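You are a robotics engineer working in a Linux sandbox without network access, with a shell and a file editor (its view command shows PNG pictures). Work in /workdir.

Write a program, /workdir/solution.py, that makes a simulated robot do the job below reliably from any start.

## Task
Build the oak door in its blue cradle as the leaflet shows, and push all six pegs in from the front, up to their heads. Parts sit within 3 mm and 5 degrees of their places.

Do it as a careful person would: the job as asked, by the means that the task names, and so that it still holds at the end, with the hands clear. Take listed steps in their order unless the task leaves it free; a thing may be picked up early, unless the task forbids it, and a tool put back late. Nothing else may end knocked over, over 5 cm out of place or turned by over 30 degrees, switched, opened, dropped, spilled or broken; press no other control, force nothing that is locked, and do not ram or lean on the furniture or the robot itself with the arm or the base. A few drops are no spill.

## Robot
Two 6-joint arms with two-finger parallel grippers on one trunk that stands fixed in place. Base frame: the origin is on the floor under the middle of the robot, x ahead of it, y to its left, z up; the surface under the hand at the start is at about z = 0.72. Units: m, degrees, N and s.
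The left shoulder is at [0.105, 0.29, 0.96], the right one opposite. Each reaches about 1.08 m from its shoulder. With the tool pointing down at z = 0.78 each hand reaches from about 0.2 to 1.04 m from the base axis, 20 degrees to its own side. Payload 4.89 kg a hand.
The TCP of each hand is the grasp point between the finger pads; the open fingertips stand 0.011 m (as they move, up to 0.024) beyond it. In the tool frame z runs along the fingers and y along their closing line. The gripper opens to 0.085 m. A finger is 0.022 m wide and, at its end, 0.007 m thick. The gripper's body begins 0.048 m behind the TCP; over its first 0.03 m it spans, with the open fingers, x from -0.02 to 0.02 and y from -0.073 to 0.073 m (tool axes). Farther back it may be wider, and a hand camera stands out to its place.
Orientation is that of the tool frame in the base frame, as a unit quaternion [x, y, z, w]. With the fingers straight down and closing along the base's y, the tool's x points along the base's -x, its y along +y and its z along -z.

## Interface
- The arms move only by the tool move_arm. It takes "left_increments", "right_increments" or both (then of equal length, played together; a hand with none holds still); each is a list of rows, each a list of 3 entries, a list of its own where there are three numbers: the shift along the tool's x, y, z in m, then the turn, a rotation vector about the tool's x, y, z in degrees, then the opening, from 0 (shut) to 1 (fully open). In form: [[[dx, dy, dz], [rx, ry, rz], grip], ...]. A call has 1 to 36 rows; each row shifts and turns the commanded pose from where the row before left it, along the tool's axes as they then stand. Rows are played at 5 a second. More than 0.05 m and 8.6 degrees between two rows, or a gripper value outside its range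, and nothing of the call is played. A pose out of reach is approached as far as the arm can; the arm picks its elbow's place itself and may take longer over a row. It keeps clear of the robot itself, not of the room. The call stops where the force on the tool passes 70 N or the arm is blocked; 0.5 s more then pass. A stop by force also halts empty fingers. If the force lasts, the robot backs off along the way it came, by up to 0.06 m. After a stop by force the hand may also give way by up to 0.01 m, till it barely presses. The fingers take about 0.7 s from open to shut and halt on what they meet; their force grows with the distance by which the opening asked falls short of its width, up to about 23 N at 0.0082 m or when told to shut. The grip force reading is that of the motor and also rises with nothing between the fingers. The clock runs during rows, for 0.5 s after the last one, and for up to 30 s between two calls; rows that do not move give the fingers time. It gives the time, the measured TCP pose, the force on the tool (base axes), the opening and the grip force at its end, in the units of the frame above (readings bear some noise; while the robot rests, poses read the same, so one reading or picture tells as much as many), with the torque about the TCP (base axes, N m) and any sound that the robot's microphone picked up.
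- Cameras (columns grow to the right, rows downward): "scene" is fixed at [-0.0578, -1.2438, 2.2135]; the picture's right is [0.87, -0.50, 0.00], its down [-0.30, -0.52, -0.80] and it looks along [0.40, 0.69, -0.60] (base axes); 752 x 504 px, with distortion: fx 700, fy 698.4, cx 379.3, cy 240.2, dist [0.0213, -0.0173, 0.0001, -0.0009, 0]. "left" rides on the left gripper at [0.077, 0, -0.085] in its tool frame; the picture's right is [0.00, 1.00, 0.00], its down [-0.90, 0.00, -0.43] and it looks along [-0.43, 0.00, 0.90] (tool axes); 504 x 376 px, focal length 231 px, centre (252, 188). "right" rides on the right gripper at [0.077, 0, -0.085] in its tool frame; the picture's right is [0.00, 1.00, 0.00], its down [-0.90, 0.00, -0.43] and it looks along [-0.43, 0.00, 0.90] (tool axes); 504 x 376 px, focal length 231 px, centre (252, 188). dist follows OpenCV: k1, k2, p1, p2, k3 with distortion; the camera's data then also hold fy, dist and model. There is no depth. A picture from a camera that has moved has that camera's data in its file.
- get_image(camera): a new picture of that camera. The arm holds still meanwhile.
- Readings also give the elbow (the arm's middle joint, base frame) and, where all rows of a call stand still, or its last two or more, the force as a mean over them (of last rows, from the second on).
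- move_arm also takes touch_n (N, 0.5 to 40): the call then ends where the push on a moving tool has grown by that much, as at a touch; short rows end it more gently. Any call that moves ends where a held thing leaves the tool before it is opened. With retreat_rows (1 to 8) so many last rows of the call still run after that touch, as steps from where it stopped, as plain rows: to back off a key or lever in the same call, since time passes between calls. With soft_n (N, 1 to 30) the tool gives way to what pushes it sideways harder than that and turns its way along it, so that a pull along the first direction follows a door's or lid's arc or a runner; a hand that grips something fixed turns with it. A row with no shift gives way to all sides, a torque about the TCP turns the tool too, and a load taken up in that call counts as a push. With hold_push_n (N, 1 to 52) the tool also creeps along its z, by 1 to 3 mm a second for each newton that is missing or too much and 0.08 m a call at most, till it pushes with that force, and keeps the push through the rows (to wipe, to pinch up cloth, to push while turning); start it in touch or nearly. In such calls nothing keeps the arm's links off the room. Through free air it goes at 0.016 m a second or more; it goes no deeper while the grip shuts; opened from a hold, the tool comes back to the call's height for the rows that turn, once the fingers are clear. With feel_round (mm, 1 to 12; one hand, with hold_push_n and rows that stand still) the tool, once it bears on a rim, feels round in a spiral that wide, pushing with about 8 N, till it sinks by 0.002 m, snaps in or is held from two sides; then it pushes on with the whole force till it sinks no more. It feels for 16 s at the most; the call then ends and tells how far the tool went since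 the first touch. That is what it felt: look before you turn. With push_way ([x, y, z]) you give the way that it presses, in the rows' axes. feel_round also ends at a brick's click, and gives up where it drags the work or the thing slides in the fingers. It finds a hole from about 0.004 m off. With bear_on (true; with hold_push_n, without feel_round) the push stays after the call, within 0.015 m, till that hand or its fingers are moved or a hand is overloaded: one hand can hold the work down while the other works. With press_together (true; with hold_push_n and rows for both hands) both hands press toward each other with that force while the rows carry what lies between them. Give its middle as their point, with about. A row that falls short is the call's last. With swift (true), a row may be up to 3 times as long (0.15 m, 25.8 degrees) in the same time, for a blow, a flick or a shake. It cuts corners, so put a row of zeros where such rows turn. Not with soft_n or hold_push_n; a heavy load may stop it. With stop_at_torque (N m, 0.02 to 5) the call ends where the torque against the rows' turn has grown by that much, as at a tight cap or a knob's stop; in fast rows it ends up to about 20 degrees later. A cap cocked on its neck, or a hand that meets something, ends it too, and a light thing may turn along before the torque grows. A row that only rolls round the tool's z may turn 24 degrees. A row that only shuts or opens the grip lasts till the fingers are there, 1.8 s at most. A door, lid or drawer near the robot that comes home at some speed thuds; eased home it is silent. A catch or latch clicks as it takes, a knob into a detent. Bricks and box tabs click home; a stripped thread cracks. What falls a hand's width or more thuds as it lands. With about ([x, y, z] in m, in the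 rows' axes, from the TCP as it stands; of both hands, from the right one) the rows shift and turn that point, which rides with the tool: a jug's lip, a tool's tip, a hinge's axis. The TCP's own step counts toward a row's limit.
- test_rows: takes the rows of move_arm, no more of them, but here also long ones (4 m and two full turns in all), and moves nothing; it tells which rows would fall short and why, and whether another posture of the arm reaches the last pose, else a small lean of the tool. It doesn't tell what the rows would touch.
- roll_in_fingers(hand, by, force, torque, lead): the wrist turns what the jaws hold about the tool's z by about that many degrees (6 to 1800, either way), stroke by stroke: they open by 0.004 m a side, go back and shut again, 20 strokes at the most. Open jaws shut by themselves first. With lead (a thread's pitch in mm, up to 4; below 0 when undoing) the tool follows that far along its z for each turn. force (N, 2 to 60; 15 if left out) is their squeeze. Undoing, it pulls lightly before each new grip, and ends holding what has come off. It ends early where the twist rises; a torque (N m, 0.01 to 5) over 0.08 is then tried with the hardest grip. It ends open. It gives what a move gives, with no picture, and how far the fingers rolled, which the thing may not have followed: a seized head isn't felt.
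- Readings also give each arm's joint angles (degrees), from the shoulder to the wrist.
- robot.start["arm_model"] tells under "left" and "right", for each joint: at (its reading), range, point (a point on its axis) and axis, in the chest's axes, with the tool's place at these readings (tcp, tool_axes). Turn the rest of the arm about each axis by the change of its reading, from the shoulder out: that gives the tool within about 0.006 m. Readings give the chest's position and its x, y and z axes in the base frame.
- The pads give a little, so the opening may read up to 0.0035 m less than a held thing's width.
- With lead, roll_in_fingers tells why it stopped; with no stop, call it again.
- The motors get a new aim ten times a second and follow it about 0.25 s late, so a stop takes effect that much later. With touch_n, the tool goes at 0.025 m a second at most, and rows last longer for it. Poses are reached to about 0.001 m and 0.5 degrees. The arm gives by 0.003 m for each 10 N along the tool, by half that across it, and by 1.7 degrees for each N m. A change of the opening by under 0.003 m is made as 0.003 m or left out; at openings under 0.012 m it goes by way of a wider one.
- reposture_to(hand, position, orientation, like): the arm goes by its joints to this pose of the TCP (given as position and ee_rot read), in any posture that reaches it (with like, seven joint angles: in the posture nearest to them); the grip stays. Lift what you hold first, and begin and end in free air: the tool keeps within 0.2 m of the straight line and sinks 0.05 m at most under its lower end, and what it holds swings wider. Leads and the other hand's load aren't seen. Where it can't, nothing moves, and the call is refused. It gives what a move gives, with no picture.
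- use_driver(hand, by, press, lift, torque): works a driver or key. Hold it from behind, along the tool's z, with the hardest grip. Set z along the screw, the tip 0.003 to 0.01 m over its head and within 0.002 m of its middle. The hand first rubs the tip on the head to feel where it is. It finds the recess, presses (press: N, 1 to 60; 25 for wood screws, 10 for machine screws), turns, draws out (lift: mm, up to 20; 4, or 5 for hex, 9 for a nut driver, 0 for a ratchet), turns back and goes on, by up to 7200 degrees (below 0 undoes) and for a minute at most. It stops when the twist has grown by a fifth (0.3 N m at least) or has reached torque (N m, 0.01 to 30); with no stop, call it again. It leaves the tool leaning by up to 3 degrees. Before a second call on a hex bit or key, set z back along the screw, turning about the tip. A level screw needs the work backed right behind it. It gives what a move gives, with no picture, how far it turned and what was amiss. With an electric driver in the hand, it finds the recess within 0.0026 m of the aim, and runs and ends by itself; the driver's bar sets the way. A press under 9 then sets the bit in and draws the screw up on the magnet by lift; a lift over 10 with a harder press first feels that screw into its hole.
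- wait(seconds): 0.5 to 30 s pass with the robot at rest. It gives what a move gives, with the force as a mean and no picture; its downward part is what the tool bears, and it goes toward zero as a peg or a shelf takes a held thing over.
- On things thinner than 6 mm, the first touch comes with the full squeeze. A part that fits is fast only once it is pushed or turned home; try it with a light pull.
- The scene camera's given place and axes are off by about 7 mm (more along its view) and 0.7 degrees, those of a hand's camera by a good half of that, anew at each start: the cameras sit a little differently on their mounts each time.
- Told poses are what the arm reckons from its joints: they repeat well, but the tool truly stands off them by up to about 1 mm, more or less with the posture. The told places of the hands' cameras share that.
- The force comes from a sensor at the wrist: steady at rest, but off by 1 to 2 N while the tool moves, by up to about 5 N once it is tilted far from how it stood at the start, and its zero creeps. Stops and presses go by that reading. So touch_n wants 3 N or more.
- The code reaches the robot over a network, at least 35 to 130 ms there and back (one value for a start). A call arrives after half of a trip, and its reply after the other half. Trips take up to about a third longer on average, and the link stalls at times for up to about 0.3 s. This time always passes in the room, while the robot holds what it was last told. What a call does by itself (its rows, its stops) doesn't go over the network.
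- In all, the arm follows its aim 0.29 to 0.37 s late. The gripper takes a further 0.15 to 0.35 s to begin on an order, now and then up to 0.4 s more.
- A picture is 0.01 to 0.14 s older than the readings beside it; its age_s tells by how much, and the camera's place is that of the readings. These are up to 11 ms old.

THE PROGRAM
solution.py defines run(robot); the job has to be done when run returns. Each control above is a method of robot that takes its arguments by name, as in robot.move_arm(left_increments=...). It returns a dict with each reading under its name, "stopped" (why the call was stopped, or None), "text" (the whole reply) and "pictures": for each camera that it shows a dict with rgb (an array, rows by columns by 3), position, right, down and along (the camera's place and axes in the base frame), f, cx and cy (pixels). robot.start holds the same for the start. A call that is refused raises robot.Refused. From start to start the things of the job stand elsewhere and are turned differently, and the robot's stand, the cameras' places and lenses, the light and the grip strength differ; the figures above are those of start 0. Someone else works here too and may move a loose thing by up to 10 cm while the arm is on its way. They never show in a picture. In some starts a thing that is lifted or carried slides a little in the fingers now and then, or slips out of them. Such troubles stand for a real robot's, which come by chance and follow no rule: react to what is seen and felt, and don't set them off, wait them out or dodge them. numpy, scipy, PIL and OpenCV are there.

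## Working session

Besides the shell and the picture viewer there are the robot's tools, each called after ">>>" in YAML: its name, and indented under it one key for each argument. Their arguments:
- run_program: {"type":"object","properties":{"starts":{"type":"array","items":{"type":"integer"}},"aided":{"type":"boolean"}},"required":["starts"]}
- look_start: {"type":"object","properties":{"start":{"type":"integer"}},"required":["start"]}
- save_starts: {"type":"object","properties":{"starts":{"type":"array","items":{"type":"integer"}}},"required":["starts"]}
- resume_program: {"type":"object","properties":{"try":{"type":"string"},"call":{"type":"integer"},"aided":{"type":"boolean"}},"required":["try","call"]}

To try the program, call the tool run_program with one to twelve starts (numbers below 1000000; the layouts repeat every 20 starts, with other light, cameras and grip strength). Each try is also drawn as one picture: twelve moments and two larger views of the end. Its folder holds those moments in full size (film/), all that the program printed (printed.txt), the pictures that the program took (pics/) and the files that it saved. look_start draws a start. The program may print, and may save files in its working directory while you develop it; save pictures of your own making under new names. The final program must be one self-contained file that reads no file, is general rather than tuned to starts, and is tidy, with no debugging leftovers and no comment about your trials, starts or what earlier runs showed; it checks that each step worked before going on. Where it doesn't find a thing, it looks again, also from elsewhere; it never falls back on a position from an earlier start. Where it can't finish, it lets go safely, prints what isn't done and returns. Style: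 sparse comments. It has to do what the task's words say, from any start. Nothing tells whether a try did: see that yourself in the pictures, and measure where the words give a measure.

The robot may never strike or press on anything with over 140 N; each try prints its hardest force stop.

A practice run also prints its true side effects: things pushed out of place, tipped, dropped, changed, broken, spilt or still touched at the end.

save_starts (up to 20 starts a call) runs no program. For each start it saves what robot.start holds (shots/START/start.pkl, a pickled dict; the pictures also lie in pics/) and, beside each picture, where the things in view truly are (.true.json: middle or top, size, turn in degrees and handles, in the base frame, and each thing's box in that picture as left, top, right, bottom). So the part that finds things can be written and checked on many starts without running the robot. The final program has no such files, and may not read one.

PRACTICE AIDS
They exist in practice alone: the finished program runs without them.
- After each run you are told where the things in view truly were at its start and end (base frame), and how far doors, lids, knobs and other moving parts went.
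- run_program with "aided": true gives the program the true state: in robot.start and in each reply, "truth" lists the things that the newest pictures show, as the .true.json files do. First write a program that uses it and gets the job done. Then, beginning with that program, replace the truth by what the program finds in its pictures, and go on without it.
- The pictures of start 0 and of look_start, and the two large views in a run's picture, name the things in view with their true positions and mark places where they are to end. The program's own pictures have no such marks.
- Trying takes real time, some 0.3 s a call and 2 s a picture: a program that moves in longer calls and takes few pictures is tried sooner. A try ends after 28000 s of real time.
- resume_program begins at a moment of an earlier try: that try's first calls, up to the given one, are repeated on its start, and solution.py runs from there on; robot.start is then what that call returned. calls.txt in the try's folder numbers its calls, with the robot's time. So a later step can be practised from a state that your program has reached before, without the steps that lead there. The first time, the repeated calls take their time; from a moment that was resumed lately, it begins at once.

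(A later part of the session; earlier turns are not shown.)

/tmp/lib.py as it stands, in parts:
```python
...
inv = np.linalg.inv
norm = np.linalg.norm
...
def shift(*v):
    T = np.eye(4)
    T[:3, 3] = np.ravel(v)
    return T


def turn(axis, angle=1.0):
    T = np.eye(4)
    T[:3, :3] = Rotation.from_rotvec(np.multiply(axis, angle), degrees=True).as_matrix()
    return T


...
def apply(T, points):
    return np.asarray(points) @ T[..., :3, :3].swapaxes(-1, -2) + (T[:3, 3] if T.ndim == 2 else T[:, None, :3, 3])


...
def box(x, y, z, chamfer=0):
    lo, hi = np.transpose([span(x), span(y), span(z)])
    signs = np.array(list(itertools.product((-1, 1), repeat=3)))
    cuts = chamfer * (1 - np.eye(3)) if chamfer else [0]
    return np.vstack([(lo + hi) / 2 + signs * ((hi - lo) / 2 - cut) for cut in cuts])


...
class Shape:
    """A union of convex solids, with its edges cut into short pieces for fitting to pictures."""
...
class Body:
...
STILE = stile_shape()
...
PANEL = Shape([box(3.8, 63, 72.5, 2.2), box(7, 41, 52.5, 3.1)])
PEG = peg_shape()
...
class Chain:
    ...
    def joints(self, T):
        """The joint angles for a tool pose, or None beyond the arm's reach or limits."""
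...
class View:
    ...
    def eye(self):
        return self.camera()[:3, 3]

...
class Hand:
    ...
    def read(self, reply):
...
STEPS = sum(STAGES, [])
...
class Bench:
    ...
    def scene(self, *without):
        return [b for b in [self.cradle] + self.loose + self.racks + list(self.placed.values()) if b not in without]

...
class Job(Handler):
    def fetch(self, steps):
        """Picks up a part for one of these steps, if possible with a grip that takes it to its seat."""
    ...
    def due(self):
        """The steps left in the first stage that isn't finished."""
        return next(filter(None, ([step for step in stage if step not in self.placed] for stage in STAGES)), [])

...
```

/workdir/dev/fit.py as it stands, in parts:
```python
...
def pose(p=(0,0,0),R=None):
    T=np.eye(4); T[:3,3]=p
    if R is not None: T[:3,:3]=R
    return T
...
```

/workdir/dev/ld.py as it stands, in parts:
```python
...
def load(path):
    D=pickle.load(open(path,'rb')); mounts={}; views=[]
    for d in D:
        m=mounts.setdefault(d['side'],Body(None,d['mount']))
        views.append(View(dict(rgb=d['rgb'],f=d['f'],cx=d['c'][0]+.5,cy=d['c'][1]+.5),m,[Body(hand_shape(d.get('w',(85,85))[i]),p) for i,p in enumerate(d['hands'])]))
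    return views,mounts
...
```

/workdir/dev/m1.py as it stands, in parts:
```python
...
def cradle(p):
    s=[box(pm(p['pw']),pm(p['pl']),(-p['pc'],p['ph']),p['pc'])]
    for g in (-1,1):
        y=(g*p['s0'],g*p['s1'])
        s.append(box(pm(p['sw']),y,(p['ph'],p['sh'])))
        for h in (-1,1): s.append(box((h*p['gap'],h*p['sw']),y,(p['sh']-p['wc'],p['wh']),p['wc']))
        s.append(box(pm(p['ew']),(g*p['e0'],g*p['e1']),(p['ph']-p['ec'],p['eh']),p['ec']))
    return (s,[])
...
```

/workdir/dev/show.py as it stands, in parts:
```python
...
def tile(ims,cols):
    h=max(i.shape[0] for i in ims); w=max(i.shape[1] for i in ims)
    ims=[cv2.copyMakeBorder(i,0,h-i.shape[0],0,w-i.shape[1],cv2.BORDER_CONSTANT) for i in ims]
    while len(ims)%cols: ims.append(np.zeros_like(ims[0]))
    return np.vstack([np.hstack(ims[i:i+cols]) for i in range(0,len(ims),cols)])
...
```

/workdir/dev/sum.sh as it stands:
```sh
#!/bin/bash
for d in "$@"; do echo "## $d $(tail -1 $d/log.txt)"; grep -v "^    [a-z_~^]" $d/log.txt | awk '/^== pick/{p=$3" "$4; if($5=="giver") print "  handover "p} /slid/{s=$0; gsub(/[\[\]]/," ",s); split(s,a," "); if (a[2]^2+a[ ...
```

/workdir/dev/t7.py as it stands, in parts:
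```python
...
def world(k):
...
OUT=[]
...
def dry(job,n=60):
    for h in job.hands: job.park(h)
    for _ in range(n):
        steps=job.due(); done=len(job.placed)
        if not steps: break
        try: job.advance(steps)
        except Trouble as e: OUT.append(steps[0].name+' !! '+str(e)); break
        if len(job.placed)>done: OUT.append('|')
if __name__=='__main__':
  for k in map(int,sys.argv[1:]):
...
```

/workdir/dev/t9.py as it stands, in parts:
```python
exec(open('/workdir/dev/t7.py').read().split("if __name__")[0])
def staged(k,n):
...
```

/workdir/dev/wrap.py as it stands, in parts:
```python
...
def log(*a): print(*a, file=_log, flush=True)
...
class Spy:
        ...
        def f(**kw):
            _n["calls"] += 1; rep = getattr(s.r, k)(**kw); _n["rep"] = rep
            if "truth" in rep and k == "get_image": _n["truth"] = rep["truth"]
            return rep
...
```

>>> run_program:
  starts: [42,45,46,47,50,53,55,59]

```text
start 42: the program ran to its end; ended at 1520 s after 671 calls; force stops 0; side effects: none; picture: runs/025_start42/film.png
truly, at the start (base frame, m): grooved door stile middle [0.716, 0.345, 0.742], turned -97.0 degrees; grooved door stile middle [0.625, 0.341, 0.742], turned -100.0 degrees; end door rail middle [0.66, 0.59, 0.823], turned -90.0 degrees; centre door rail middle [0.86, 0.59, 0.823], turned -90.0 degrees; end door rail middle [0.76, 0.59, 0.823], turned -90.0 degrees; raised door panel middle [0.79, -0.02, 0.798], turned -90.0 degrees; raised door panel middle [0.87, -0.02, 0.798], turned -90.0 degrees; square headed peg middle [0.691, 0.065, 0.753], turned -90.0 degrees; square headed peg middle [0.691, 0.027, 0.753], turned -90.0 degrees; square headed peg middle [0.691, -0.011, 0.753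], turned -90.0 degrees; square headed peg middle [0.691, -0.049, 0.753], turned -90.0 degrees; square headed peg middle [0.691, -0.087, 0.753], turned -90.0 degrees; square headed peg middle [0.691, -0.125, 0.753], turned -90.0 degrees
truly, at the end (base frame, m): grooved door stile middle [0.84, 0.3, 0.792], turned -90.0 degrees; grooved door stile middle [0.84, 0.3, 0.967], turned -90.0 degrees; end door rail middle [0.84, 0.458, 0.88], turned -90.0 degrees; centre door rail middle [0.84, 0.3, 0.88], turned -90.0 degrees; end door rail middle [0.84, 0.143, 0.88], turned 90.0 degrees; raised door panel middle [0.84, 0.222, 0.879], turned 90.0 degrees; raised door panel middle [0.84, 0.378, 0.879], turned -90.0 degrees; square headed peg middle [0.832, 0.458, 0.798], turned -91.0 degrees; square headed peg middle [0.832, 0.3, 0.798], turned -90.0 degrees; square headed peg middle [0.832, 0.143, 0.798], turned -90.0 degrees; square headed peg middle [0.832, 0.458, 0.962], turned -91.0 degrees; square headed peg middle [0.832, 0.301, 0.962], turned -91.0 degrees; square headed peg middle [0.832, 0.143, 0.962], turned -92.0 degrees
The door is built and all six pegs are in.

start 45: the program ran to its end; ended at 1337 s after 486 calls; force stops 0; side effects: none; picture: runs/025_start45/film.png
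truly, at the start (base frame, m): grooved door stile middle [0.617, 0.467, 0.742], turned -91.0 degrees; grooved door stile middle [0.525, 0.415, 0.742], turned -75.0 degrees; end door rail middle [0.56, 0.69, 0.823], turned -90.0 degrees; centre door rail middle [0.76, 0.69, 0.823], turned -90.0 degrees; end door rail middle [0.66, 0.69, 0.823], turned -90.0 degrees; raised door panel middle [0.69, 0.08, 0.798], turned -90.0 degrees; raised door panel middle [0.77, 0.08, 0.798], turned -90.0 degrees; square headed peg middle [0.591, 0.165, 0.753], turned -90.0 degrees; square headed peg middle [0.591, 0.127, 0.753], turned -90.0 degrees; square headed peg middle [0.591, 0.089, 0.753], turned -90.0 degrees; square headed peg middle [0.591, 0.051, 0.753], turned -90.0 degrees; square headed peg middle [0.591, 0.013, 0.753], turned -90.0 degrees; square headed peg middle [0.591, -0.025, 0.753], turned -90.0 degrees
truly, at the end (base frame, m): grooved door stile middle [0.74, 0.399, 0.792], turned -90.0 degrees; grooved door stile middle [0.525, 0.415, 0.742], turned -75.0 degrees; end door rail middle [0.74, 0.557, 0.88], turned -89.0 degrees; centre door rail middle [0.973, 0.416, 0.731], turned -91.0 degrees; end door rail middle [0.74, 0.242, 0.88], turned 90.0 degrees; raised door panel middle [0.69, 0.08, 0.798], turned -90.0 degrees; raised door panel middle [0.77, 0.08, 0.798], turned -90.0 degrees; square headed peg middle [0.591, 0.165, 0.753], turned -90.0 degrees; square headed peg middle [0.591, 0.127, 0.753], turned -90.0 degrees; square headed peg middle [0.591, 0.089, 0.753], turned -90.0 degrees; square headed peg middle [0.591, 0.051, 0.753], turned -90.0 degrees; square headed peg middle [0.591, 0.013, 0.753], turned -90.0 degrees; square headed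 peg middle [0.591, -0.025, 0.753], turned -90.0 degrees
Stopped: no hand can take a part for the centre rail
Not done: centre rail, left panel, right panel, upper stile, lower left peg, lower centre peg, lower right peg, upper left peg, upper centre peg, upper right peg

start 46: the program ran to its end; ended at 775 s after 371 calls; force stops 0; side effects: none; picture: runs/025_start46/film.png
truly, at the start (base frame, m): grooved door stile middle [0.774, 0.196, 0.742], turned -93.0 degrees; grooved door stile middle [0.605, 0.212, 0.742], turned -95.0 degrees; end door rail middle [0.66, 0.49, 0.823], turned -90.0 degrees; centre door rail middle [0.86, 0.49, 0.823], turned -90.0 degrees; end door rail middle [0.76, 0.49, 0.823], turned -90.0 degrees; raised door panel middle [0.79, -0.12, 0.798], turned -90.0 degrees; raised door panel middle [0.87, -0.12, 0.798], turned -90.0 degrees; square headed peg middle [0.691, -0.035, 0.753], turned -90.0 degrees; square headed peg middle [0.691, -0.073, 0.753], turned -90.0 degrees; square headed peg middle [0.691, -0.111, 0.753], turned -90.0 degrees; square headed peg middle [0.691, -0.149, 0.753], turned -90.0 degrees; square headed peg middle [0.691, -0.187, 0.753], turned -90.0 degrees; square headed peg middle [0.691, -0.225, 0.753], turned -90.0 degrees
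truly, at the end (base frame, m): grooved door stile middle [0.657, 0.197, 0.731], turned -88.0 degrees; grooved door stile middle [0.84, 0.199, 0.792], turned -90.0 degrees; end door rail middle [0.84, 0.357, 0.88], turned -90.0 degrees; centre door rail middle [0.874, 0.36, 0.814], turned -90.0 degrees; end door rail middle [0.84, 0.042, 0.88], turned 90.0 degrees; raised door panel middle [0.79, -0.12, 0.798], turned -90.0 degrees; raised door panel middle [0.87, -0.12, 0.798], turned -90.0 degrees; square headed peg middle [0.691, -0.035, 0.753], turned -90.0 degrees; square headed peg middle [0.691, -0.073, 0.753], turned -90.0 degrees; square headed peg middle [0.691, -0.111, 0.753], turned -90.0 degrees; square headed peg middle [0.691, -0.149, 0.753], turned -90.0 degrees; square headed peg middle [0.691, -0.187, 0.753], turned -90.0 degrees; square headed peg middle [0.691, -0.225, 0.753], turned -90.0 degrees
Stopped: no hand can take a part for the centre rail
Not done: centre rail, left panel, right panel, upper stile, lower left peg, lower centre peg, lower right peg, upper left peg, upper centre peg, upper right peg

start 47: the program ran to its end; ended at 1107 s after 463 calls; force stops 0; side effects: none; picture: runs/025_start47/film.png
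truly, at the start (base frame, m): grooved door stile middle [0.78, 0.378, 0.742], turned -96.0 degrees; grooved door stile middle [0.705, 0.324, 0.742], turned -93.0 degrees; end door rail middle [0.71, 0.64, 0.823], turned -90.0 degrees; centre door rail middle [0.91, 0.64, 0.823], turned -90.0 degrees; end door rail middle [0.81, 0.64, 0.823], turned -90.0 degrees; raised door panel middle [0.84, 0.03, 0.798], turned -90.0 degrees; raised door panel middle [0.92, 0.03, 0.798], turned -90.0 degrees; square headed peg middle [0.741, 0.115, 0.753], turned -90.0 degrees; square headed peg middle [0.741, 0.077, 0.753], turned -90.0 degrees; square headed peg middle [0.741, 0.039, 0.753], turned -90.0 degrees; square headed peg middle [0.741, 0.001, 0.753], turned -90.0 degrees; square headed peg middle [0.741, -0.037, 0.753], turned -90.0 degrees; square headed peg middle [0.741, -0.075, 0.753], turned -90.0 degrees
truly, at the end (base frame, m): grooved door stile middle [0.89, 0.351, 0.792], turned -90.0 degrees; grooved door stile middle [0.89, 0.351, 0.968], turned -90.0 degrees; end door rail middle [0.89, 0.509, 0.88], turned -90.0 degrees; centre door rail middle [0.89, 0.351, 0.88], turned -90.0 degrees; end door rail middle [0.89, 0.194, 0.88], turned 90.0 degrees; raised door panel middle [0.89, 0.431, 0.879], turned -90.0 degrees; raised door panel middle [0.89, 0.272, 0.879], turned 90.0 degrees; square headed peg middle [0.882, 0.509, 0.798], turned -90.0 degrees; square headed peg middle [0.882, 0.351, 0.798], turned -90.0 degrees; square headed peg middle [0.882, 0.193, 0.798], turned -90.0 degrees; square headed peg middle [0.881, 0.508, 0.962], turned -88.0 degrees; square headed peg middle [0.882, 0.35, 0.962], turned -89.0 degrees; square headed peg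 middle [0.882, 0.193, 0.962], turned -92.0 degrees
The door is built and all six pegs are in.

start 50: the program ran to its end; ended at 1207 s after 527 calls; force stops 0; side effects: none; picture: runs/025_start50/film.png
truly, at the start (base frame, m): grooved door stile middle [0.738, 0.177, 0.742], turned -78.0 degrees; grooved door stile middle [0.62, 0.151, 0.742], turned -92.0 degrees; end door rail middle [0.66, 0.49, 0.823], turned -90.0 degrees; centre door rail middle [0.86, 0.49, 0.823], turned -90.0 degrees; end door rail middle [0.76, 0.49, 0.823], turned -90.0 degrees; raised door panel middle [0.79, -0.12, 0.798], turned -90.0 degrees; raised door panel middle [0.87, -0.12, 0.798], turned -90.0 degrees; square headed peg middle [0.691, -0.035, 0.753], turned -90.0 degrees; square headed peg middle [0.691, -0.073, 0.753], turned -90.0 degrees; square headed peg middle [0.691, -0.111, 0.753], turned -90.0 degrees; square headed peg middle [0.691, -0.149, 0.753], turned -90.0 degrees; square headed peg middle [0.691, -0.187, 0.753], turned -90.0 degrees; square headed peg middle [0.691, -0.225, 0.753], turned -90.0 degrees
truly, at the end (base frame, m): grooved door stile middle [0.84, 0.2, 0.792], turned -90.0 degrees; grooved door stile middle [0.84, 0.2, 0.967], turned -90.0 degrees; end door rail middle [0.84, 0.042, 0.88], turned 90.0 degrees; centre door rail middle [0.84, 0.2, 0.88], turned -90.0 degrees; end door rail middle [0.84, 0.357, 0.88], turned -90.0 degrees; raised door panel middle [0.84, 0.278, 0.879], turned -90.0 degrees; raised door panel middle [0.84, 0.122, 0.879], turned -90.0 degrees; square headed peg middle [0.832, 0.358, 0.798], turned -91.0 degrees; square headed peg middle [0.832, 0.2, 0.798], turned -91.0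 degrees; square headed peg middle [0.832, 0.043, 0.798], turned -91.0 degrees; square headed peg middle [0.831, 0.358, 0.962], turned -92.0 degrees; square headed peg middle [0.832, 0.2, 0.962], turned -92.0 degrees; square headed peg middle [0.832, 0.042, 0.962], turned -89.0 degrees
The door is built and all six pegs are in.

start 53: the program ran to its end; ended at 1742 s after 648 calls; force stops 0; side effects: none; picture: runs/025_start53/film.png
truly, at the start (base frame, m): grooved door stile middle [0.802, 0.097, 0.742], turned -88.0 degrees; grooved door stile middle [0.658, 0.15, 0.742], turned -113.0 degrees; end door rail middle [0.71, 0.44, 0.823], turned -90.0 degrees; centre door rail middle [0.91, 0.44, 0.823], turned -90.0 degrees; end door rail middle [0.81, 0.44, 0.823], turned -90.0 degrees; raised door panel middle [0.84, -0.17, 0.798], turned -90.0 degrees; raised door panel middle [0.92, -0.17, 0.798], turned -90.0 degrees; square headed peg middle [0.741, -0.085, 0.753], turned -90.0 degrees; square headed peg middle [0.741, -0.123, 0.753], turned -90.0 degrees; square headed peg middle [0.741, -0.161, 0.753], turned -90.0 degrees; square headed peg middle [0.741, -0.199, 0.753], turned -90.0 degrees; square headed peg middle [0.741, -0.237, 0.753], turned -90.0 degrees; square headed peg middle [0.741, -0.275, 0.753], turned -90.0 degrees
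truly, at the end (base frame, m): grooved door stile middle [0.803, 0.097, 0.742], turned -88.0 degrees; grooved door stile middle [0.89, 0.15, 0.792], turned 90.0 degrees; end door rail middle [0.89, 0.307, 0.88], turned -89.0 degrees; centre door rail middle [0.89, 0.15, 0.88], turned -90.0 degrees; end door rail middle [0.89, -0.007, 0.88], turned 91.0 degrees; raised door panel middle [0.89, 0.228, 0.879], turned -90.0 degrees; raised door panel middle [0.729, -0.008, 0.753], turned -150.0 degrees; square headed peg middle [0.741, -0.085, 0.753], turned -90.0 degrees; square headed peg middle [0.741, -0.123, 0.753], turned -90.0 degrees; square headed peg middle [0.741, -0.161, 0.753], turned -90.0 degrees; square headed peg middle [0.741, -0.199, 0.753], turned -90.0 degrees; square headed peg middle [0.741, -0.237, 0.753], turned -90.0 degrees; square headed peg middle [0.741, -0.275, 0.753], turned -90.0 degrees
Stopped: no hand can take a part for the right panel
Not done: right panel, upper stile, lower left peg, lower centre peg, lower right peg, upper left peg, upper centre peg, upper right peg

start 55: the program ran to its end; ended at 597 s after 319 calls; force stops 0; side effects: none; picture: runs/025_start55/film.png
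truly, at the start (base frame, m): grooved door stile middle [0.692, 0.166, 0.742], turned -87.0 degrees; grooved door stile middle [0.612, 0.164, 0.742], turned -84.0 degrees; end door rail middle [0.66, 0.39, 0.823], turned -90.0 degrees; centre door rail middle [0.86, 0.39, 0.823], turned -90.0 degrees; end door rail middle [0.76, 0.39, 0.823], turned -90.0 degrees; raised door panel middle [0.79, -0.22, 0.798], turned -90.0 degrees; raised door panel middle [0.87, -0.22, 0.798], turned -90.0 degrees; square headed peg middle [0.691, -0.135, 0.753], turned -90.0 degrees; square headed peg middle [0.691, -0.173, 0.753], turned -90.0 degrees; square headed peg middle [0.691, -0.211, 0.753], turned -90.0 degrees; square headed peg middle [0.691, -0.249, 0.753], turned -90.0 degrees; square headed peg middle [0.691, -0.287, 0.753], turned -90.0 degrees; square headed peg middle [0.691, -0.325, 0.753], turned -90.0 degrees
truly, at the end (base frame, m): grooved door stile middle [0.84, 0.1, 0.792], turned -90.0 degrees; grooved door stile middle [0.612, 0.164, 0.742], turned -84.0 degrees; end door rail middle [0.839, 0.257, 0.88], turned -90.0 degrees; centre door rail middle [0.882, 0.272, 0.811], turned -89.0 degrees; end door rail middle [0.84, -0.058, 0.88], turned 91.0 degrees; raised door panel middle [0.79, -0.22, 0.798], turned -90.0 degrees; raised door panel middle [0.87, -0.22, 0.798], turned -90.0 degrees; square headed peg middle [0.691, -0.135, 0.753], turned -90.0 degrees; square headed peg middle [0.691, -0.173, 0.753], turned -90.0 degrees; square headed peg middle [0.691, -0.211, 0.753], turned -90.0 degrees; square headed peg middle [0.691, -0.249, 0.753], turned -90.0 degrees; square headed peg middle [0.691, -0.287, 0.753], turned -90.0 degrees
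Stopped: no hand can take a part for the centre rail
Not done: centre rail, left panel, right panel, upper stile, lower left peg, lower centre peg, lower right peg, upper left peg, upper centre peg, upper right peg

start 59: the program ran to its end; ended at 795 s after 318 calls; force stops 0; side effects: none; picture: runs/025_start59/film.png
truly, at the start (base frame, m): grooved door stile middle [0.807, 0.168, 0.742], turned -87.0 degrees; grooved door stile middle [0.736, 0.189, 0.742], turned -90.0 degrees; end door rail middle [0.71, 0.44, 0.823], turned -90.0 degrees; centre door rail middle [0.91, 0.44, 0.823], turned -90.0 degrees; end door rail middle [0.81, 0.44, 0.823], turned -90.0 degrees; raised door panel middle [0.84, -0.17, 0.798], turned -90.0 degrees; raised door panel middle [0.92, -0.17, 0.798], turned -90.0 degrees; square headed peg middle [0.741, -0.085, 0.753], turned -90.0 degrees; square headed peg middle [0.741, -0.123, 0.753], turned -90.0 degrees; square headed peg middle [0.741, -0.161, 0.753], turned -90.0 degrees; square headed peg middle [0.741, -0.199, 0.753], turned -90.0 degrees; square headed peg middle [0.741, -0.237, 0.753], turned -90.0 degrees; square headed peg middle [0.741, -0.275, 0.753], turned -90.0 degrees
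truly, at the end (base frame, m): grooved door stile middle [0.769, 0.158, 0.731], turned -92.0 degrees; grooved door stile middle [0.731, 0.189, 0.742], turned -92.0 degrees; end door rail middle [0.598, -0.014, 0.742], turned -92.0 degrees; centre door rail middle [0.91, 0.44, 0.823], turned -90.0 degrees; end door rail middle [0.599, 0.286, 0.742], turned 179.0 degrees; raised door panel middle [0.84, -0.17, 0.798], turned -90.0 degrees; raised door panel middle [0.92, -0.17, 0.798], turned -90.0 degrees; square headed peg middle [0.741, -0.085, 0.753], turned -90.0 degrees; square headed peg middle [0.741, -0.123, 0.753], turned -90.0 degrees; square headed peg middle [0.741, -0.161, 0.753], turned -90.0 degrees; square headed peg middle [0.741, -0.199, 0.753], turned -90.0 degrees; square headed peg middle [0.741, -0.237, 0.753], turned -90.0 degrees; square headed peg middle [0.741, -0.275, 0.753], turned -90.0 degrees
Stopped: no hand can take a part for the lower stile
Not done: lower stile, left rail, right rail, centre rail, left panel, right panel, upper stile, lower left peg, lower centre peg, lower right peg, upper left peg, upper centre peg, upper right peg
```

```bash
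cd /workdir; bash dev/sum.sh runs/025_* | grep -v " slid " | awk '{k=$0; gsub(/tour [0-9]+/,"",k); if (k!=p && k!=pp) print; pp=p; p=k}' | cut -c1-120 | head -90
```

```text
## runs/025_start42 done real 982s
 [centre left] DROP centre rail from [ 48. 213. 247.]
 [centre left] #104 t252 l n12 at [ 45.5 142. 385. ] err [-0.2 -0.5 0.4] 0.6° F [ 1.2 -2.9 -0.1] w53.2 heard: thud
 [centre left] HUNT centre True tour 2 [-40. 228. 24.] up [ 0.01 -1. 0. ] sup 0.69 agree 0.66
 [centre left] #145 lost at [-119. 220. 92.]  of 11 
 [centre left] HUNT centre True tour 4 [-42. 229. 23.] up [ 0.01 1. -0. ] sup 0.73 agree 0.68
 [centre left] !! TROUBLE the fingers didn't close on the part
 handover centre right
 handover centre left
 [panel left] #296 lost at [ -61. -136. 391.]  of 15 thud
 [panel left] HUNT panel True tour 8 [-138. -153. 30.] up [ 0.91 -0.42 -0. ] sup 0.56 agree 1.09
 handover panel left
 [peg left] #490 lost at [-117. 167. 145.]  of 13 
 [peg left] HUNT peg True tour 10 [-193. 168. 6.] up [ 0.04 -1. -0.01] sup 0.67 agree 0.53
 [peg left] #578 lost at [-205. -161. 43.]  of 11 
 [peg left] HUNT peg True tour 12 [-180. -165. 6.] up [-0.01 1. -0.02] sup 0.76 agree 0.42
 [peg left] !! TROUBLE the part isn't where it was
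 [peg left] HUNT peg True tour 14 [-120. -157. 6.] up [-0.01 -1. 0.03] sup 0.75 agree 0.37
 placed 13
## runs/025_start45 done real 1330s
 [centre left] DROP centre rail from [ 38. 74. 275.]
 [centre left] #105 t265 l n8 at [ 14.1 27. 289.6] err [1.1 0.2 1.3] 0.5° F [ 0.3 -0.2 0.7] w53.1 heard: thud
 [centre left] HUNT centre False tour 2 [ -739. -401. -2720.] up [0. 0. 1.] sup 0.00 agree -10.00
 [centre left] !! TROUBLE no hand can take a part for the centre rail
 [centre left] HUNT centre False tour 5 [ -739. -401. -2720.] up [0. 0. 1.] sup 0.00 agree -10.03
 [centre left] !! TROUBLE no hand can take a part for the centre rail
 [centre left] HUNT centre False tour 6 [ -739. -401. -2720.] up [0. 0. 1.] sup 0.00 agree -10.00
 [centre left] HUNT centre False tour 7 [ -739. -401. -2720.] up [0. 0. 1.] sup 0.00 agree -10.02
 [centre left] !! TROUBLE no hand can take a part for the centre rail
 [centre left] HUNT centre False tour 8 [ -739. -401. -2720.] up [0. 0. 1.] sup 0.00 agree -10.10
 [centre left] HUNT centre False tour 9 [ -739. -401. -2720.] up [0. 0. 1.] sup 0.00 agree -10.05
 [centre left] !! TROUBLE no hand can take a part for the centre rail
 [centre left] HUNT centre False tour 10 [ -739. -401. -2720.] up [0. 0. 1.] sup 0.00 agree -10.00
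 [centre left] !! TROUBLE no hand can take a part for the centre rail
 [centre left] HUNT centre False tour 13 [ -739. -401. -2720.] up [0. 0. 1.] sup 0.00 agree -10.03
 [centre left] !! TROUBLE no hand can take a part for the centre rail
 [centre left] HUNT centre False tour 14 [ -739. -401. -2720.] up [0. 0. 1.] sup 0.00 agree -10.00
 [centre left] HUNT centre False tour 15 [ -739. -401. -2720.] up [0. 0. 1.] sup 0.00 agree -10.02
 [centre left] !! TROUBLE no hand can take a part for the centre rail
 [centre left] HUNT centre False tour 16 [ -739. -401. -2720.] up [0. 0. 1.] sup 0.00 agree -10.10
 [centre left] HUNT centre False tour 17 [ -739. -401. -2720.] up [0. 0. 1.] sup 0.00 agree -10.05
 [centre left] !! TROUBLE no hand can take a part for the centre rail
 placed 3
## runs/025_start46 done real 554s
 [stile left] DROP lower stile from [-60. -0. 132.]
 [stile left] #31 t83 l n5 at [-28.2 0. 148.9] err [ 0.4 0.3 -0.9] 0.4° F [ 0.2 0.2 -0.3] w29.6 heard: thud
 [stile left] HUNT stile True tour 2 [-183. -3. 11.] up [-1. -0. 0.02] sup 0.77 agree 0.94
 [stile left] HUNT stile True tour 2 [-237. 12. 22.] up [-0. -0. -1.] sup 0.81 agree 0.45
 handover stile right
 [centre left] DROP centre rail from [ 51. 166. 304.]
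 [centre left] #171 t419 l n10 at [ 37.3 98.7 346.5] err [ 0.2 -1.1 -0.3] 0.3° F [-0.2 -1.9 0.1] w53.2 heard: thud
 [centre left] HUNT centre True tour 5 [ 33. 160. 94.] up [ 0.19 0. -0.98] sup 0.81 agree 0.10
 [centre left] !! TROUBLE no hand can take a part for the centre rail
 placed 3
## runs/025_start47 done real 856s
 [panel left] DROP left panel from [ -99. -156. 346.]
 [panel left] #125 t300 l n10 at [-68.9 -70.8 372.8] err [-0.6 -0.7 0.5] 0.2° F [-0.5 0. 0.4] w22.4 heard: thud
 [panel left] HUNT panel True tour 2 [ -38. -200. 60.] up [-0.53 -0.85 -0.06] sup 0.61 agree 0.85
 [panel left] DROP right panel from [ -54. -230. 323.]
 [panel left] #194 t483 l n8 at [ -91.2 -202.6 419.9] err [0.6 0.1 0.8] 0.6° F [ 0. -1.2 -0.8] w22.4 heard: thud
 [panel left] HUNT stile True tour 4 [-187. -27. 23.] up [-0. -0. -1.] sup 0.52 agree 0.73
 [panel left] HUNT panel True tour 4 [-114. -109. 10.] up [ 1. -0.01 0.02] sup 0.55 agree 1.07
 [panel left] == tip_up real 540s
 [stile left] == set_down real 560s
 [stile left] == tip_up real 580s
 handover panel right
 handover panel left
 placed 13
## runs/025_start50 done real 874s
 [end left] DROP left rail from [-44. 157. 215.]
 [end left] #54 t137 l n6 at [-10.6 157. 267.6] err [ 0. -0.4 0.5] 0.2° F [-2.8 1.5 -1.9] w53.3 heard: thud
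 [end left] HUNT end True tour 2 [-110. 122. 12.] up [1. 0.03 0. ] sup 0.62 agree 0.94
 handover end right
 [panel left] DROP right panel from [ -37. -191. 297.]
 [panel left] #209 t492 l n11 at [-31.9 -87.6 381.4] err [-0.6 0.6 -0. ] 0.3° F [-1.9 4. -3.4] w15.6 heard: thud
 [panel left] HUNT panel True tour 4 [-100. -79. 13.] up [1. 0.1 0. ] sup 0.57 agree 1.31
 [panel left] == rake real 444s
 [panel left] HUNT panel True tour 6 [-111. -81. 10.] up [ 1. 0.01 -0. ] sup 0.58 agree 1.25
 [panel left] == tip_up real 527s
 [stile left] == set_down real 561s
 [stile left] == tip_up real 592s
 handover panel right
 [peg left] CHECK lower left peg BAD [-6.7 0. -0.7 0. -0. 0. ]
 placed 13
## runs/025_start53 done real 2340s
 handover stile right
 handover stile left
 [panel right] DROP right panel from [ -81. -238. 263.]
 [panel right] #180 t419 r n8 at [-107.3 -214.2 316.3] err [ 0.2 -0.1 0.5] 0.3° F [ 3.2 3.2 -1.4] w22.9 heard: thud
 [panel right] HUNT stile False tour 2 [-88. -53. 23.] up [ 0. -0. 1.] sup 0.33 agree 0.83
```

```bash
cd /workdir && bash dev/sum.sh runs/025_start53 runs/025_start55 runs/025_start59 | grep -v " slid \|heard: thud" | awk '{k=$0; gsub(/tour [0-9]+/,"",k); gsub(/sup.*/,"",k); if (!(k in s)) print; s[k]=1}' | cut -c1-120 | head -50; cat dev/ld.py
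```

```text
## runs/025_start53 done real 2340s
 handover stile right
 handover stile left
 [panel right] DROP right panel from [ -81. -238. 263.]
 [panel right] HUNT stile False tour 2 [-88. -53. 23.] up [ 0. -0. 1.] sup 0.33 agree 0.83
 [panel right] HUNT panel True tour 2 [-110. -146. 53.] up [ 1. 0.07 -0.02] sup 0.52 agree 0.64
 [panel right] HUNT peg False tour 2 [-68. -39. 34.] up [ 0.07 -0. 1. ] sup 0.33 agree -0.16
 [panel right] == rake real 644s
 [panel right] HUNT stile True tour 5 [-89. -54. 22.] up [-0.36 0. -0.93] sup 0.52 agree 0.39
 [panel right] HUNT panel True tour 5 [-161. -158. 34.] up [ 0.94 0.11 -0.32] sup 0.53 agree 0.89
 [panel right] HUNT peg False tour 5 [-149. -236. 33.] up [0.07 0. 1. ] sup 0.33 agree -0.10
 [panel right] HUNT peg False tour 5 [ -890. -151. -2719.] up [0. 0. 1.] sup 0.00 agree -10.00
 [panel right] == tip_up real 964s
 [panel right] !! TROUBLE no hand can take a part for the right panel
 [panel right] == tip_up real 1155s
 [panel right] == tip_up real 1356s
 [panel right] == tip_up real 1551s
 [panel right] == tip_up real 1752s
 [panel right] == tip_up real 1932s
 [panel right] == tip_up real 2111s
 [panel right] == tip_up real 2331s
 placed 5
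## runs/025_start55 done real 415s
 [centre left] DROP centre rail from [ 47. 180. 218.]
 [centre left] HUNT centre True tour 2 [ 41. 172. 92.] up [ 0.32 -0.04 0.95] sup 0.69 agree 0.14
 [centre left] !! TROUBLE no hand can take a part for the centre rail
 placed 3
## runs/025_start59 done real 691s
 [stile left] DROP lower stile from [-61. 14. 103.]
 [stile left] HUNT stile True tour 2 [-121. 8. 11.] up [-1. -0. -0.01] sup 0.46 agree 0.65
 [stile left] HUNT stile True tour 2 [-156. 39. 24.] up [-0.16 0.01 -0.99] sup 0.49 agree 0.39
 [end left] == set_down real 246s
 [end left] == set_down real 286s
 [end left] !! TROUBLE no hand can take a part for the lower stile
 [end left] HUNT end True tour 5 [-292. -164. 23.] up [-0. 1. 0.01] sup 0.64 agree 0.29
 [end left] HUNT end True tour 7 [-292. 135. 23.] up [0. 1. 0.] sup 0.65 agree 0.32
 [end left] HUNT stile True tour 10 [-120. 7. 10.] up [ 1. 0. -0.02] sup 0.46 agree 0.73
 [end left] HUNT stile True tour 14 [-121. 8. 11.] up [ 1. -0. -0.04] sup 0.47 agree 0.74
 placed 
exec(open('/tmp/lib.py').read())
import pickle,time,sys,glob,json,os
sys.path.insert(0,'/workdir/dev'); from show import tile
np.set_printoptions(suppress=True,linewidth=200,precision=2)
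OFF={0:(0,0),1:(-50,-250),15:(-50,-250),2:(-50,-50),11:(-50,-50),3:(0,-100),4:(0,-500),5:(-150,50),13:(0,-200),19:(0,-200),**{k:(-50,-150) for k in (6,10,16,17)}}
def trueC(k):
    o=OFF.get(k%20,(0,0)); return shift(890+o[0],350+o[1],720)
def load(path):
    D=pickle.load(open(path,'rb')); mounts={}; views=[]
    for d in D:
        m=mounts.setdefault(d['side'],Body(None,d['mount']))
        views.append(View(dict(rgb=d['rgb'],f=d['f'],cx=d['c'][0]+.5,cy=d['c'][1]+.5),m,[Body(hand_shape(d.get('w',(85,85))[i]),p) for i,p in enumerate(d['hands'])]))
    return views,mounts
def draw(view,bodies,sc=2,crop=(0,0,504,300),scene=None):
    im=cv2.resize(view.image.astype(np.uint8)[:,:,::-1],None,fx=sc,fy=sc,interpolation=cv2.INTER_CUBIC)
    for b in bodies:
        P=apply(b.pose,b.shape.points); D=b.shape.steps@b.pose[:3,:3].T
        ok=view.shows(P,scene or bodies) if b is not view.hand else np.ones(len(P),bool)
        a,c=[(view.project(P[ok]+q*.3*D[ok])+.5)*sc-.5 for q in (-1,1)]
        for p,q in zip(a,c): cv2.line(im,tuple((p*16).astype(int)),tuple((q*16).astype(int)),(0,255,0),1,cv2.LINE_AA,4)
    return cv2.rotate(im[int(crop[1]*sc):int(crop[3]*sc),int(crop[0]*sc):int(crop[2]*sc)],cv2.ROTATE_180)
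def loadfit(path):
    d=pickle.load(open(path,'rb')); M={}
    V=[View(dict(rgb=v['rgb'],f=v['f'],cx=v['c'][0]+.5,cy=v['c'][1]+.5),M.setdefault(v['side'],Body(None,v['mount'])),[Body(hand_shape(w),p) for w,p in zip(v['w'],v['hands'])]) for v in d['views']]
    return V,[Body(globals()[n] if n else None,p) for n,p in d['bodies']],d
def zoom(view,bodies,scene,centre,half=(55,40),sc=6):
    im=cv2.resize(view.image.astype(np.uint8)[:,:,::-1],None,fx=sc,fy=sc,interpolation=cv2.INTER_CUBIC)
    for i,b in enumerate(bodies):
        P,D=view.outline(b,scene); a,c=[(view.project(P+q*.25*D)+.5)*sc-.5 for q in (-1,1)]
        for p,q in zip(a,c): cv2.line(im,tuple((p*16).astype(int)),tuple((q*16).astype(int)),(0,255,0) if i==0 else (255,255,0),1,cv2.LINE_AA,4)
    c=view.project(centre)*sc
    return cv2.rotate(cv2.getRectSubPix(im,(int(2*half[0]*sc),int(2*half[1]*sc)),tuple(map(float,c))),cv2.ROTATE_180)
def loadstate(run,call=None,robot=None):
    k=int(run.split('start')[1])%20; f=sorted(glob.glob(f'/workdir/runs/{run}/state*.pkl'))
    st=pickle.load(open(f[-1] if call is None else f'/workdir/runs/{run}/state{call:03d}.pkl','rb'))
    class R: pass
    r=R(); r.start=pickle.load(open(f'/workdir/shots/{k}/start.pkl','rb')); job=Job(r); job.seen=True; job.cradle.pose=np.array(st['cradle'])
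    mk=lambda L:[Body(globals()[n],np.array(p)) for n,p in L]
    job.loose,job.racks=mk(st['loose']),mk(st['racks']); job.placed={s:Body(s.shape,np.array(st['placed'][s.name])) for s in STEPS if s.name in st['placed']}
    for h,d in zip(job.hands,st['hands']):
        h.mount.pose=np.array(d['mount']); h.aim=h.pose=np.array(d['aim']); h.opening=d['opening']; h.width=max(h.opening,10); h.brink=d['brink']; h.angles=h.chain.joints(h.pose)
        if d['load'] is not None: h.load=job.loose[d['load']]; h.hold=np.array(d['hold'])
    return job
```

View /workdir/runs/025_start53/film.png

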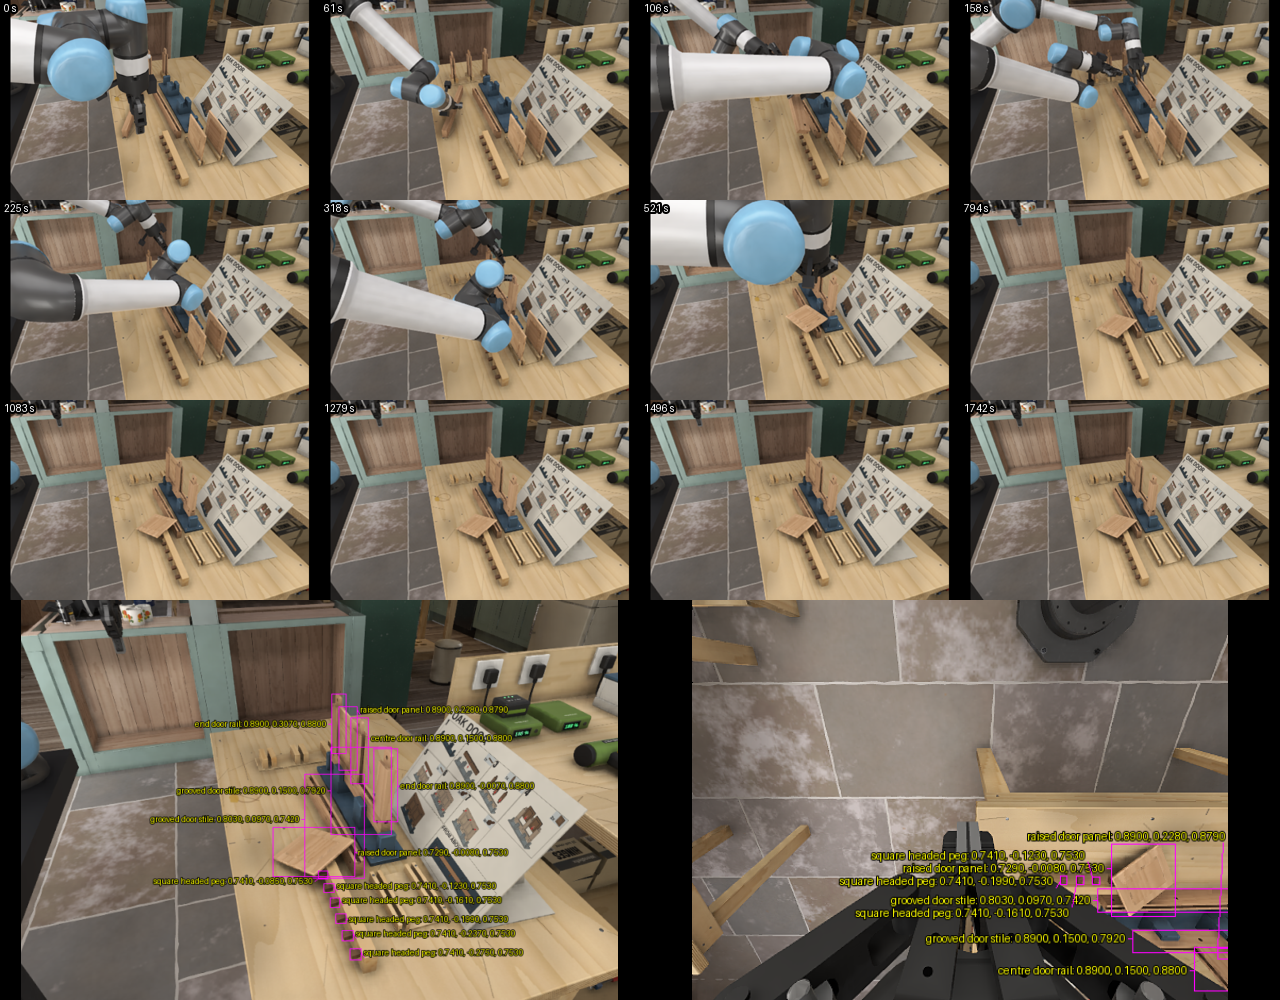

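```bash
cd /workdir && export OMP_NUM_THREADS=1 OPENBLAS_NUM_THREADS=1 && cat > dev/phys.py <<'EOF'
# rough penalty physics, only to get plausible resting poses (cradle frame, mm)
def surface(shape,sp=9):
    P=[]
    for lo,hi in shape.bounds:
        ax=[np.linspace(a,b,int((b-a)//sp)+2) for a,b in zip(lo,hi)]
        g=np.array(list(itertools.product(*ax))); P.append(g[((g==lo)|(g==hi)).any(1)])
    return np.vstack(P)
def settle_many(shape,poses,vel,bodies,rng,T=1.6,dt=6e-4,mu=.5):
    boxes=[(b.pose,lo,hi) for b in bodies if b.pose[2,3]>-500 for lo,hi in b.shape.bounds]
    g0=np.array([-420,-640,-20.]); n=np.array([150,210,80]); G=g0+6*np.indices(n).reshape(3,-1).T
    best=np.full(len(G),1e9); idx=np.zeros(len(G),int)
    for i,(B,lo,hi) in enumerate(boxes):
        a=apply(B,box(*zip(lo,hi))); m=np.flatnonzero(((G>a.min(0)-14)&(G<a.max(0)+14)).all(1))
        L=apply(inv(B),G[m]); o=np.maximum(lo-L,L-hi); d=np.sqrt((o.clip(0)**2).sum(1))+o.max(1).clip(None,0)
        k=d<best[m]; best[m[k]]=d[k]; idx[m[k]]=i
    BR=np.array([b[0][:3,:3] for b in boxes]); Bt=np.array([b[0][:3,3] for b in boxes]); LO=np.array([b[1] for b in boxes]); HI=np.array([b[2] for b in boxes])
    com=np.array([-5.2,0,0])*(shape is PEG); P=surface(shape,4 if shape is PEG else 9 if shape is PANEL else 12)-com; e=(shape.hi-shape.lo)**2; I=(e.sum()-e)/12*(.7 if shape is not STILE else 1)
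    R=poses[:,:3,:3].copy(); x=poses[:,:3,3]+R@com; v=vel+rng.normal(size=vel.shape)*25; w=rng.normal(size=vel.shape)*.8; N=len(x)
    for s in range(int(T/dt)):
        r=P@R.swapaxes(1,2); p=r+x[:,None]
        c=np.clip(np.rint((p-g0)/6).astype(int),0,n-1); f=(c[...,0]*n[1]+c[...,1])*n[2]+c[...,2]
        i,j=np.nonzero(best[f]<5.5); b=idx[f[i,j]]
        L=np.einsum('nij,ni->nj',BR[b],p[i,j]-Bt[b]); o=np.maximum(LO[b]-L,L-HI[b]); k=o.max(1)<0
        i,j,b,L,o=i[k],j[k],b[k],L[k],o[k]; a=o.argmax(1); ar=np.arange(len(a)); dep=-o[ar,a]
        nn=BR[b,:,a]*np.sign(L[ar,a]-(LO[b]+HI[b])[ar,a]/2)[:,None]
        ti,tj=np.nonzero((p[...,2]<0)&(p[...,2]>-15)&(abs(p[...,0])<335)&(abs(p[...,1])<560))
        i,j,dep,nn=np.r_[i,ti],np.r_[j,tj],np.r_[dep,-p[ti,tj,2]],np.r_[nn,np.tile(Z,(len(ti),1))]
        cnt=np.bincount(i,minlength=N)[i]; rr=r[i,j]; u=v[i]+np.cross(w[i],rr); un=(u*nn).sum(1); ut=u-un[:,None]*nn
        fn=np.clip(3e4*np.minimum(dep,4)-170*un,0,None)/cnt
        F=fn[:,None]*nn-ut*np.minimum(mu*fn/(norm(ut,axis=1)+1e-6),350/cnt)[:,None]; M=np.cross(rr,F)
        Fs=np.stack([np.bincount(i,F[:,k],N) for k in range(3)],1); Ms=np.stack([np.bincount(i,M[:,k],N) for k in range(3)],1)
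        v+=dt*(Fs-9810*Z); w+=dt*np.einsum('nij,nj->ni',R,np.einsum('nij,ni->nj',R,Ms)/I); w*=1-dt*.5
        v[x[:,2]<-100]=0
        x+=dt*v; R=Rotation.from_rotvec(w*dt).as_matrix()@R
    out=np.tile(np.eye(4),(N,1,1)); out[:,:3,:3]=R; out[:,:3,3]=x-R@com
    return out
EASEL=Shape([box(4,190,(0,280))],edged=0)
def world_bodies(job,part):
    return [Body(b.shape,inv(job.cradle.pose)@b.pose) for b in job.scene(part)]+[Body(EASEL,shift(100,-210,0)@turn(Y,25))]
EOF
cat > dev/drops.py <<'EOF'
# drops.py LAYOUTS : lands parts from points of the dry plan's carries -> /tmp/drops/K.pkl
exec(open('/workdir/dev/t7.py').read().split("if __name__")[0]); exec(open('/workdir/dev/phys.py').read())
os.makedirs('/tmp/drops',exist_ok=True); REC={}; J=[None]
NAMES={v:k for k,v in list(globals().items()) if isinstance(v,Shape)}
def snapshot(job): return dict(loose=[(NAMES[b.shape],b.pose) for b in job.loose],placed=[s.name for s in job.placed])
_p=Hand.play
def play2(self,poses,**o):
    job=J[0]
    if self.load and self.load in job.loose:
        rec=REC.setdefault(len(job.placed),dict(snap=snapshot(job),i=job.loose.index(self.load),bodies=world_bodies(job,self.load),shape=self.load.shape,rows=[]))
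        Ts=[inv(job.cradle.pose)@T@self.hold for T in [self.aim]+poses]
        rec['rows']+=[(b,(b-a)[:3,3]*5,norm((b-a)[:3,3])) for a,b in zip(Ts,Ts[1:])]
    return _p(self,poses,**o)
Hand.play=play2
for k in map(int,sys.argv[1:]):
    REC.clear(); J[0]=job=world(k); dry(job); rng=np.random.default_rng(k); out=[]
    for n,rec in REC.items():
        if n>6 and n not in (8,11): continue
        w=np.array([r[2]+4*(r[2]>1) for r in rec['rows']]); pick_=rng.choice(len(w),24,p=w/w.sum())
        A=np.array([rec['rows'][i][0] for i in pick_]); V=np.array([rec['rows'][i][1] for i in pick_])
        B=settle_many(rec['shape'],A,V,rec['bodies'],rng,T=1.3)
        out+=[dict(k=k,n=n,snap=rec['snap'],i=rec['i'],a=a,b=b,len=sum(r[2] for r in rec['rows'])) for a,b in zip(A,B)]
    pickle.dump(out,open(f'/tmp/drops/{k}.pkl','wb')); print(k,{n:round(sum(r[2] for r in rec['rows'])) for n,rec in REC.items()},[o for o in OUT if '!!' in o or 'NONE' in o or 'DOWN' in o],flush=True); OUT.clear()
EOF
cat > dev/cover.py <<'EOF'
# cover.py LAYOUTS : what the planner would do about each landed part
exec(open('/workdir/dev/t7.py').read().split("if __name__")[0])
from collections import Counter
class Done(Exception): pass
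def case(d):
    job=world(d['k']); C=job.cradle.pose; job.loose=[Body(globals()[n],p) for n,p in d['snap']['loose']]
    job.placed={s:Body(s.shape,C@s.pose) for s in STEPS if s.name in d['snap']['placed']}
    part=job.loose[d['i']]; part.pose=C@d['b']
    job.loose=[p for p in job.loose if p is part or p.shape is not part.shape or p.shape in (STILE,)]
    for h in job.hands: h.aim=h.pose=h.rest; h.angles=h.chain.joints(h.rest); h.opening=h.width=20
    return job,part
def verdict(d):
    if d['b'][2,3]<-20: return 'floor'
    job,part=case(d); log=[]
    def pk(s,p,plan): log.append(p); raise Done
    def fd(s,hand,opening,*a): log.append('rake' if opening==0 else 'tip'); raise Done
    Job.pick=pk; Job.feel_down=fd; Job.nudge_along=lambda *a:fd(0,0,0)
    steps=[s for s in job.due() if s.shape is part.shape]
    for _ in range(3):
        try: job.fetch(steps)
        except Done: pass
        except Trouble: return 'NONE'
        if log[-1] is part: return 'pick'
        if isinstance(log[-1],str): return log[-1]
        job.loose.remove(log[-1])
    return 'NONE'
if __name__=='__main__':
  for k in map(int,sys.argv[2:]):
    D=[d for d in pickle.load(open(f'/tmp/drops/{k}.pkl','rb')) if str(d['n']) in sys.argv[1].split(',') or sys.argv[1]=='all']
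    for d in D: d['v']=verdict(d)
    pickle.dump(D,open(f'/tmp/drops/v{k}.pkl','wb'))
EOF
cat > dev/rep.py <<'EOF'
import pickle,glob,sys,numpy as np
from collections import Counter
D=sum((pickle.load(open(f,'rb')) for f in sorted(glob.glob('/tmp/drops/v*.pkl'))),[])
for n in sorted({d['n'] for d in D}):
    E=[d for d in D if d['n']==n]; print(n,'len %d'%np.mean([d['len'] for d in E]),dict(Counter(d['v'] for d in E)),'NONE behind',sum(d['v']=='NONE' and d['b'][0,3]>5 for d in E))
for d in D:
    if d['v'] in ('NONE','floor') and str(d['n']) in sys.argv[1:]: print(d['k'],d['n'],d['v'],'from',d['a'][:3,3].round().astype(int),'to',d['b'][:3,3].round().astype(int),'up',d['b'][2,:3].round(1))
EOF
time (python3 dev/drops.py 0 3 > /tmp/o0 2>&1 & python3 dev/drops.py 1 4 > /tmp/o1 2>&1; wait); cat /tmp/o0 /tmp/o1
```

```text
0 {0: 262, 1: 351, 2: 652, 3: 463, 4: 828, 5: 649, 6: 739, 7: 637, 8: 507, 9: 413, 10: 851, 11: 747, 12: 742} []
3 {0: 263, 1: 352, 2: 652, 3: 462, 4: 670, 5: 759, 6: 458, 7: 630, 8: 507, 9: 413, 10: 927, 11: 752, 12: 742} []
1 {0: 439, 1: 430, 2: 643, 3: 463, 4: 728, 5: 723, 6: 479, 7: 642, 8: 522, 9: 397, 10: 875, 11: 840, 12: 743} []
4 {0: 262, 1: 352, 2: 703, 3: 564, 4: 724, 5: 834, 6: 468, 7: 640, 8: 522, 9: 412, 10: 867, 11: 746, 12: 735} []
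real	1m27.520s
user	2m44.812s
sys	0m1.242s
```

```bash
cd /workdir && export OMP_NUM_THREADS=1 OPENBLAS_NUM_THREADS=1 && time (timeout 560 python3 dev/cover.py all 0 3 > /tmp/o0 2>&1 & timeout 560 python3 dev/cover.py all 1 4 > /tmp/o1 2>&1; wait); cat /tmp/o0 /tmp/o1; python3 dev/rep.py
```

```text
0 len 306 {'pick': 93, 'NONE': 3} NONE behind 2
1 len 371 {'pick': 91, 'NONE': 5} NONE behind 1
2 len 662 {'pick': 87, 'NONE': 9} NONE behind 6
3 len 488 {'pick': 54, 'NONE': 42} NONE behind 39
4 len 737 {'NONE': 33, 'pick': 34, 'rake': 20, 'tip': 9} NONE behind 18
5 len 741 {'NONE': 63, 'rake': 11, 'pick': 20, 'tip': 2} NONE behind 29
6 len 535 {'pick': 85, 'NONE': 11} NONE behind 7
8 len 514 {'pick': 96} NONE behind 0
11 len 771 {'pick': 91, 'NONE': 5} NONE behind 0
real	6m56.408s
user	13m17.570s
sys	0m0.601s
```

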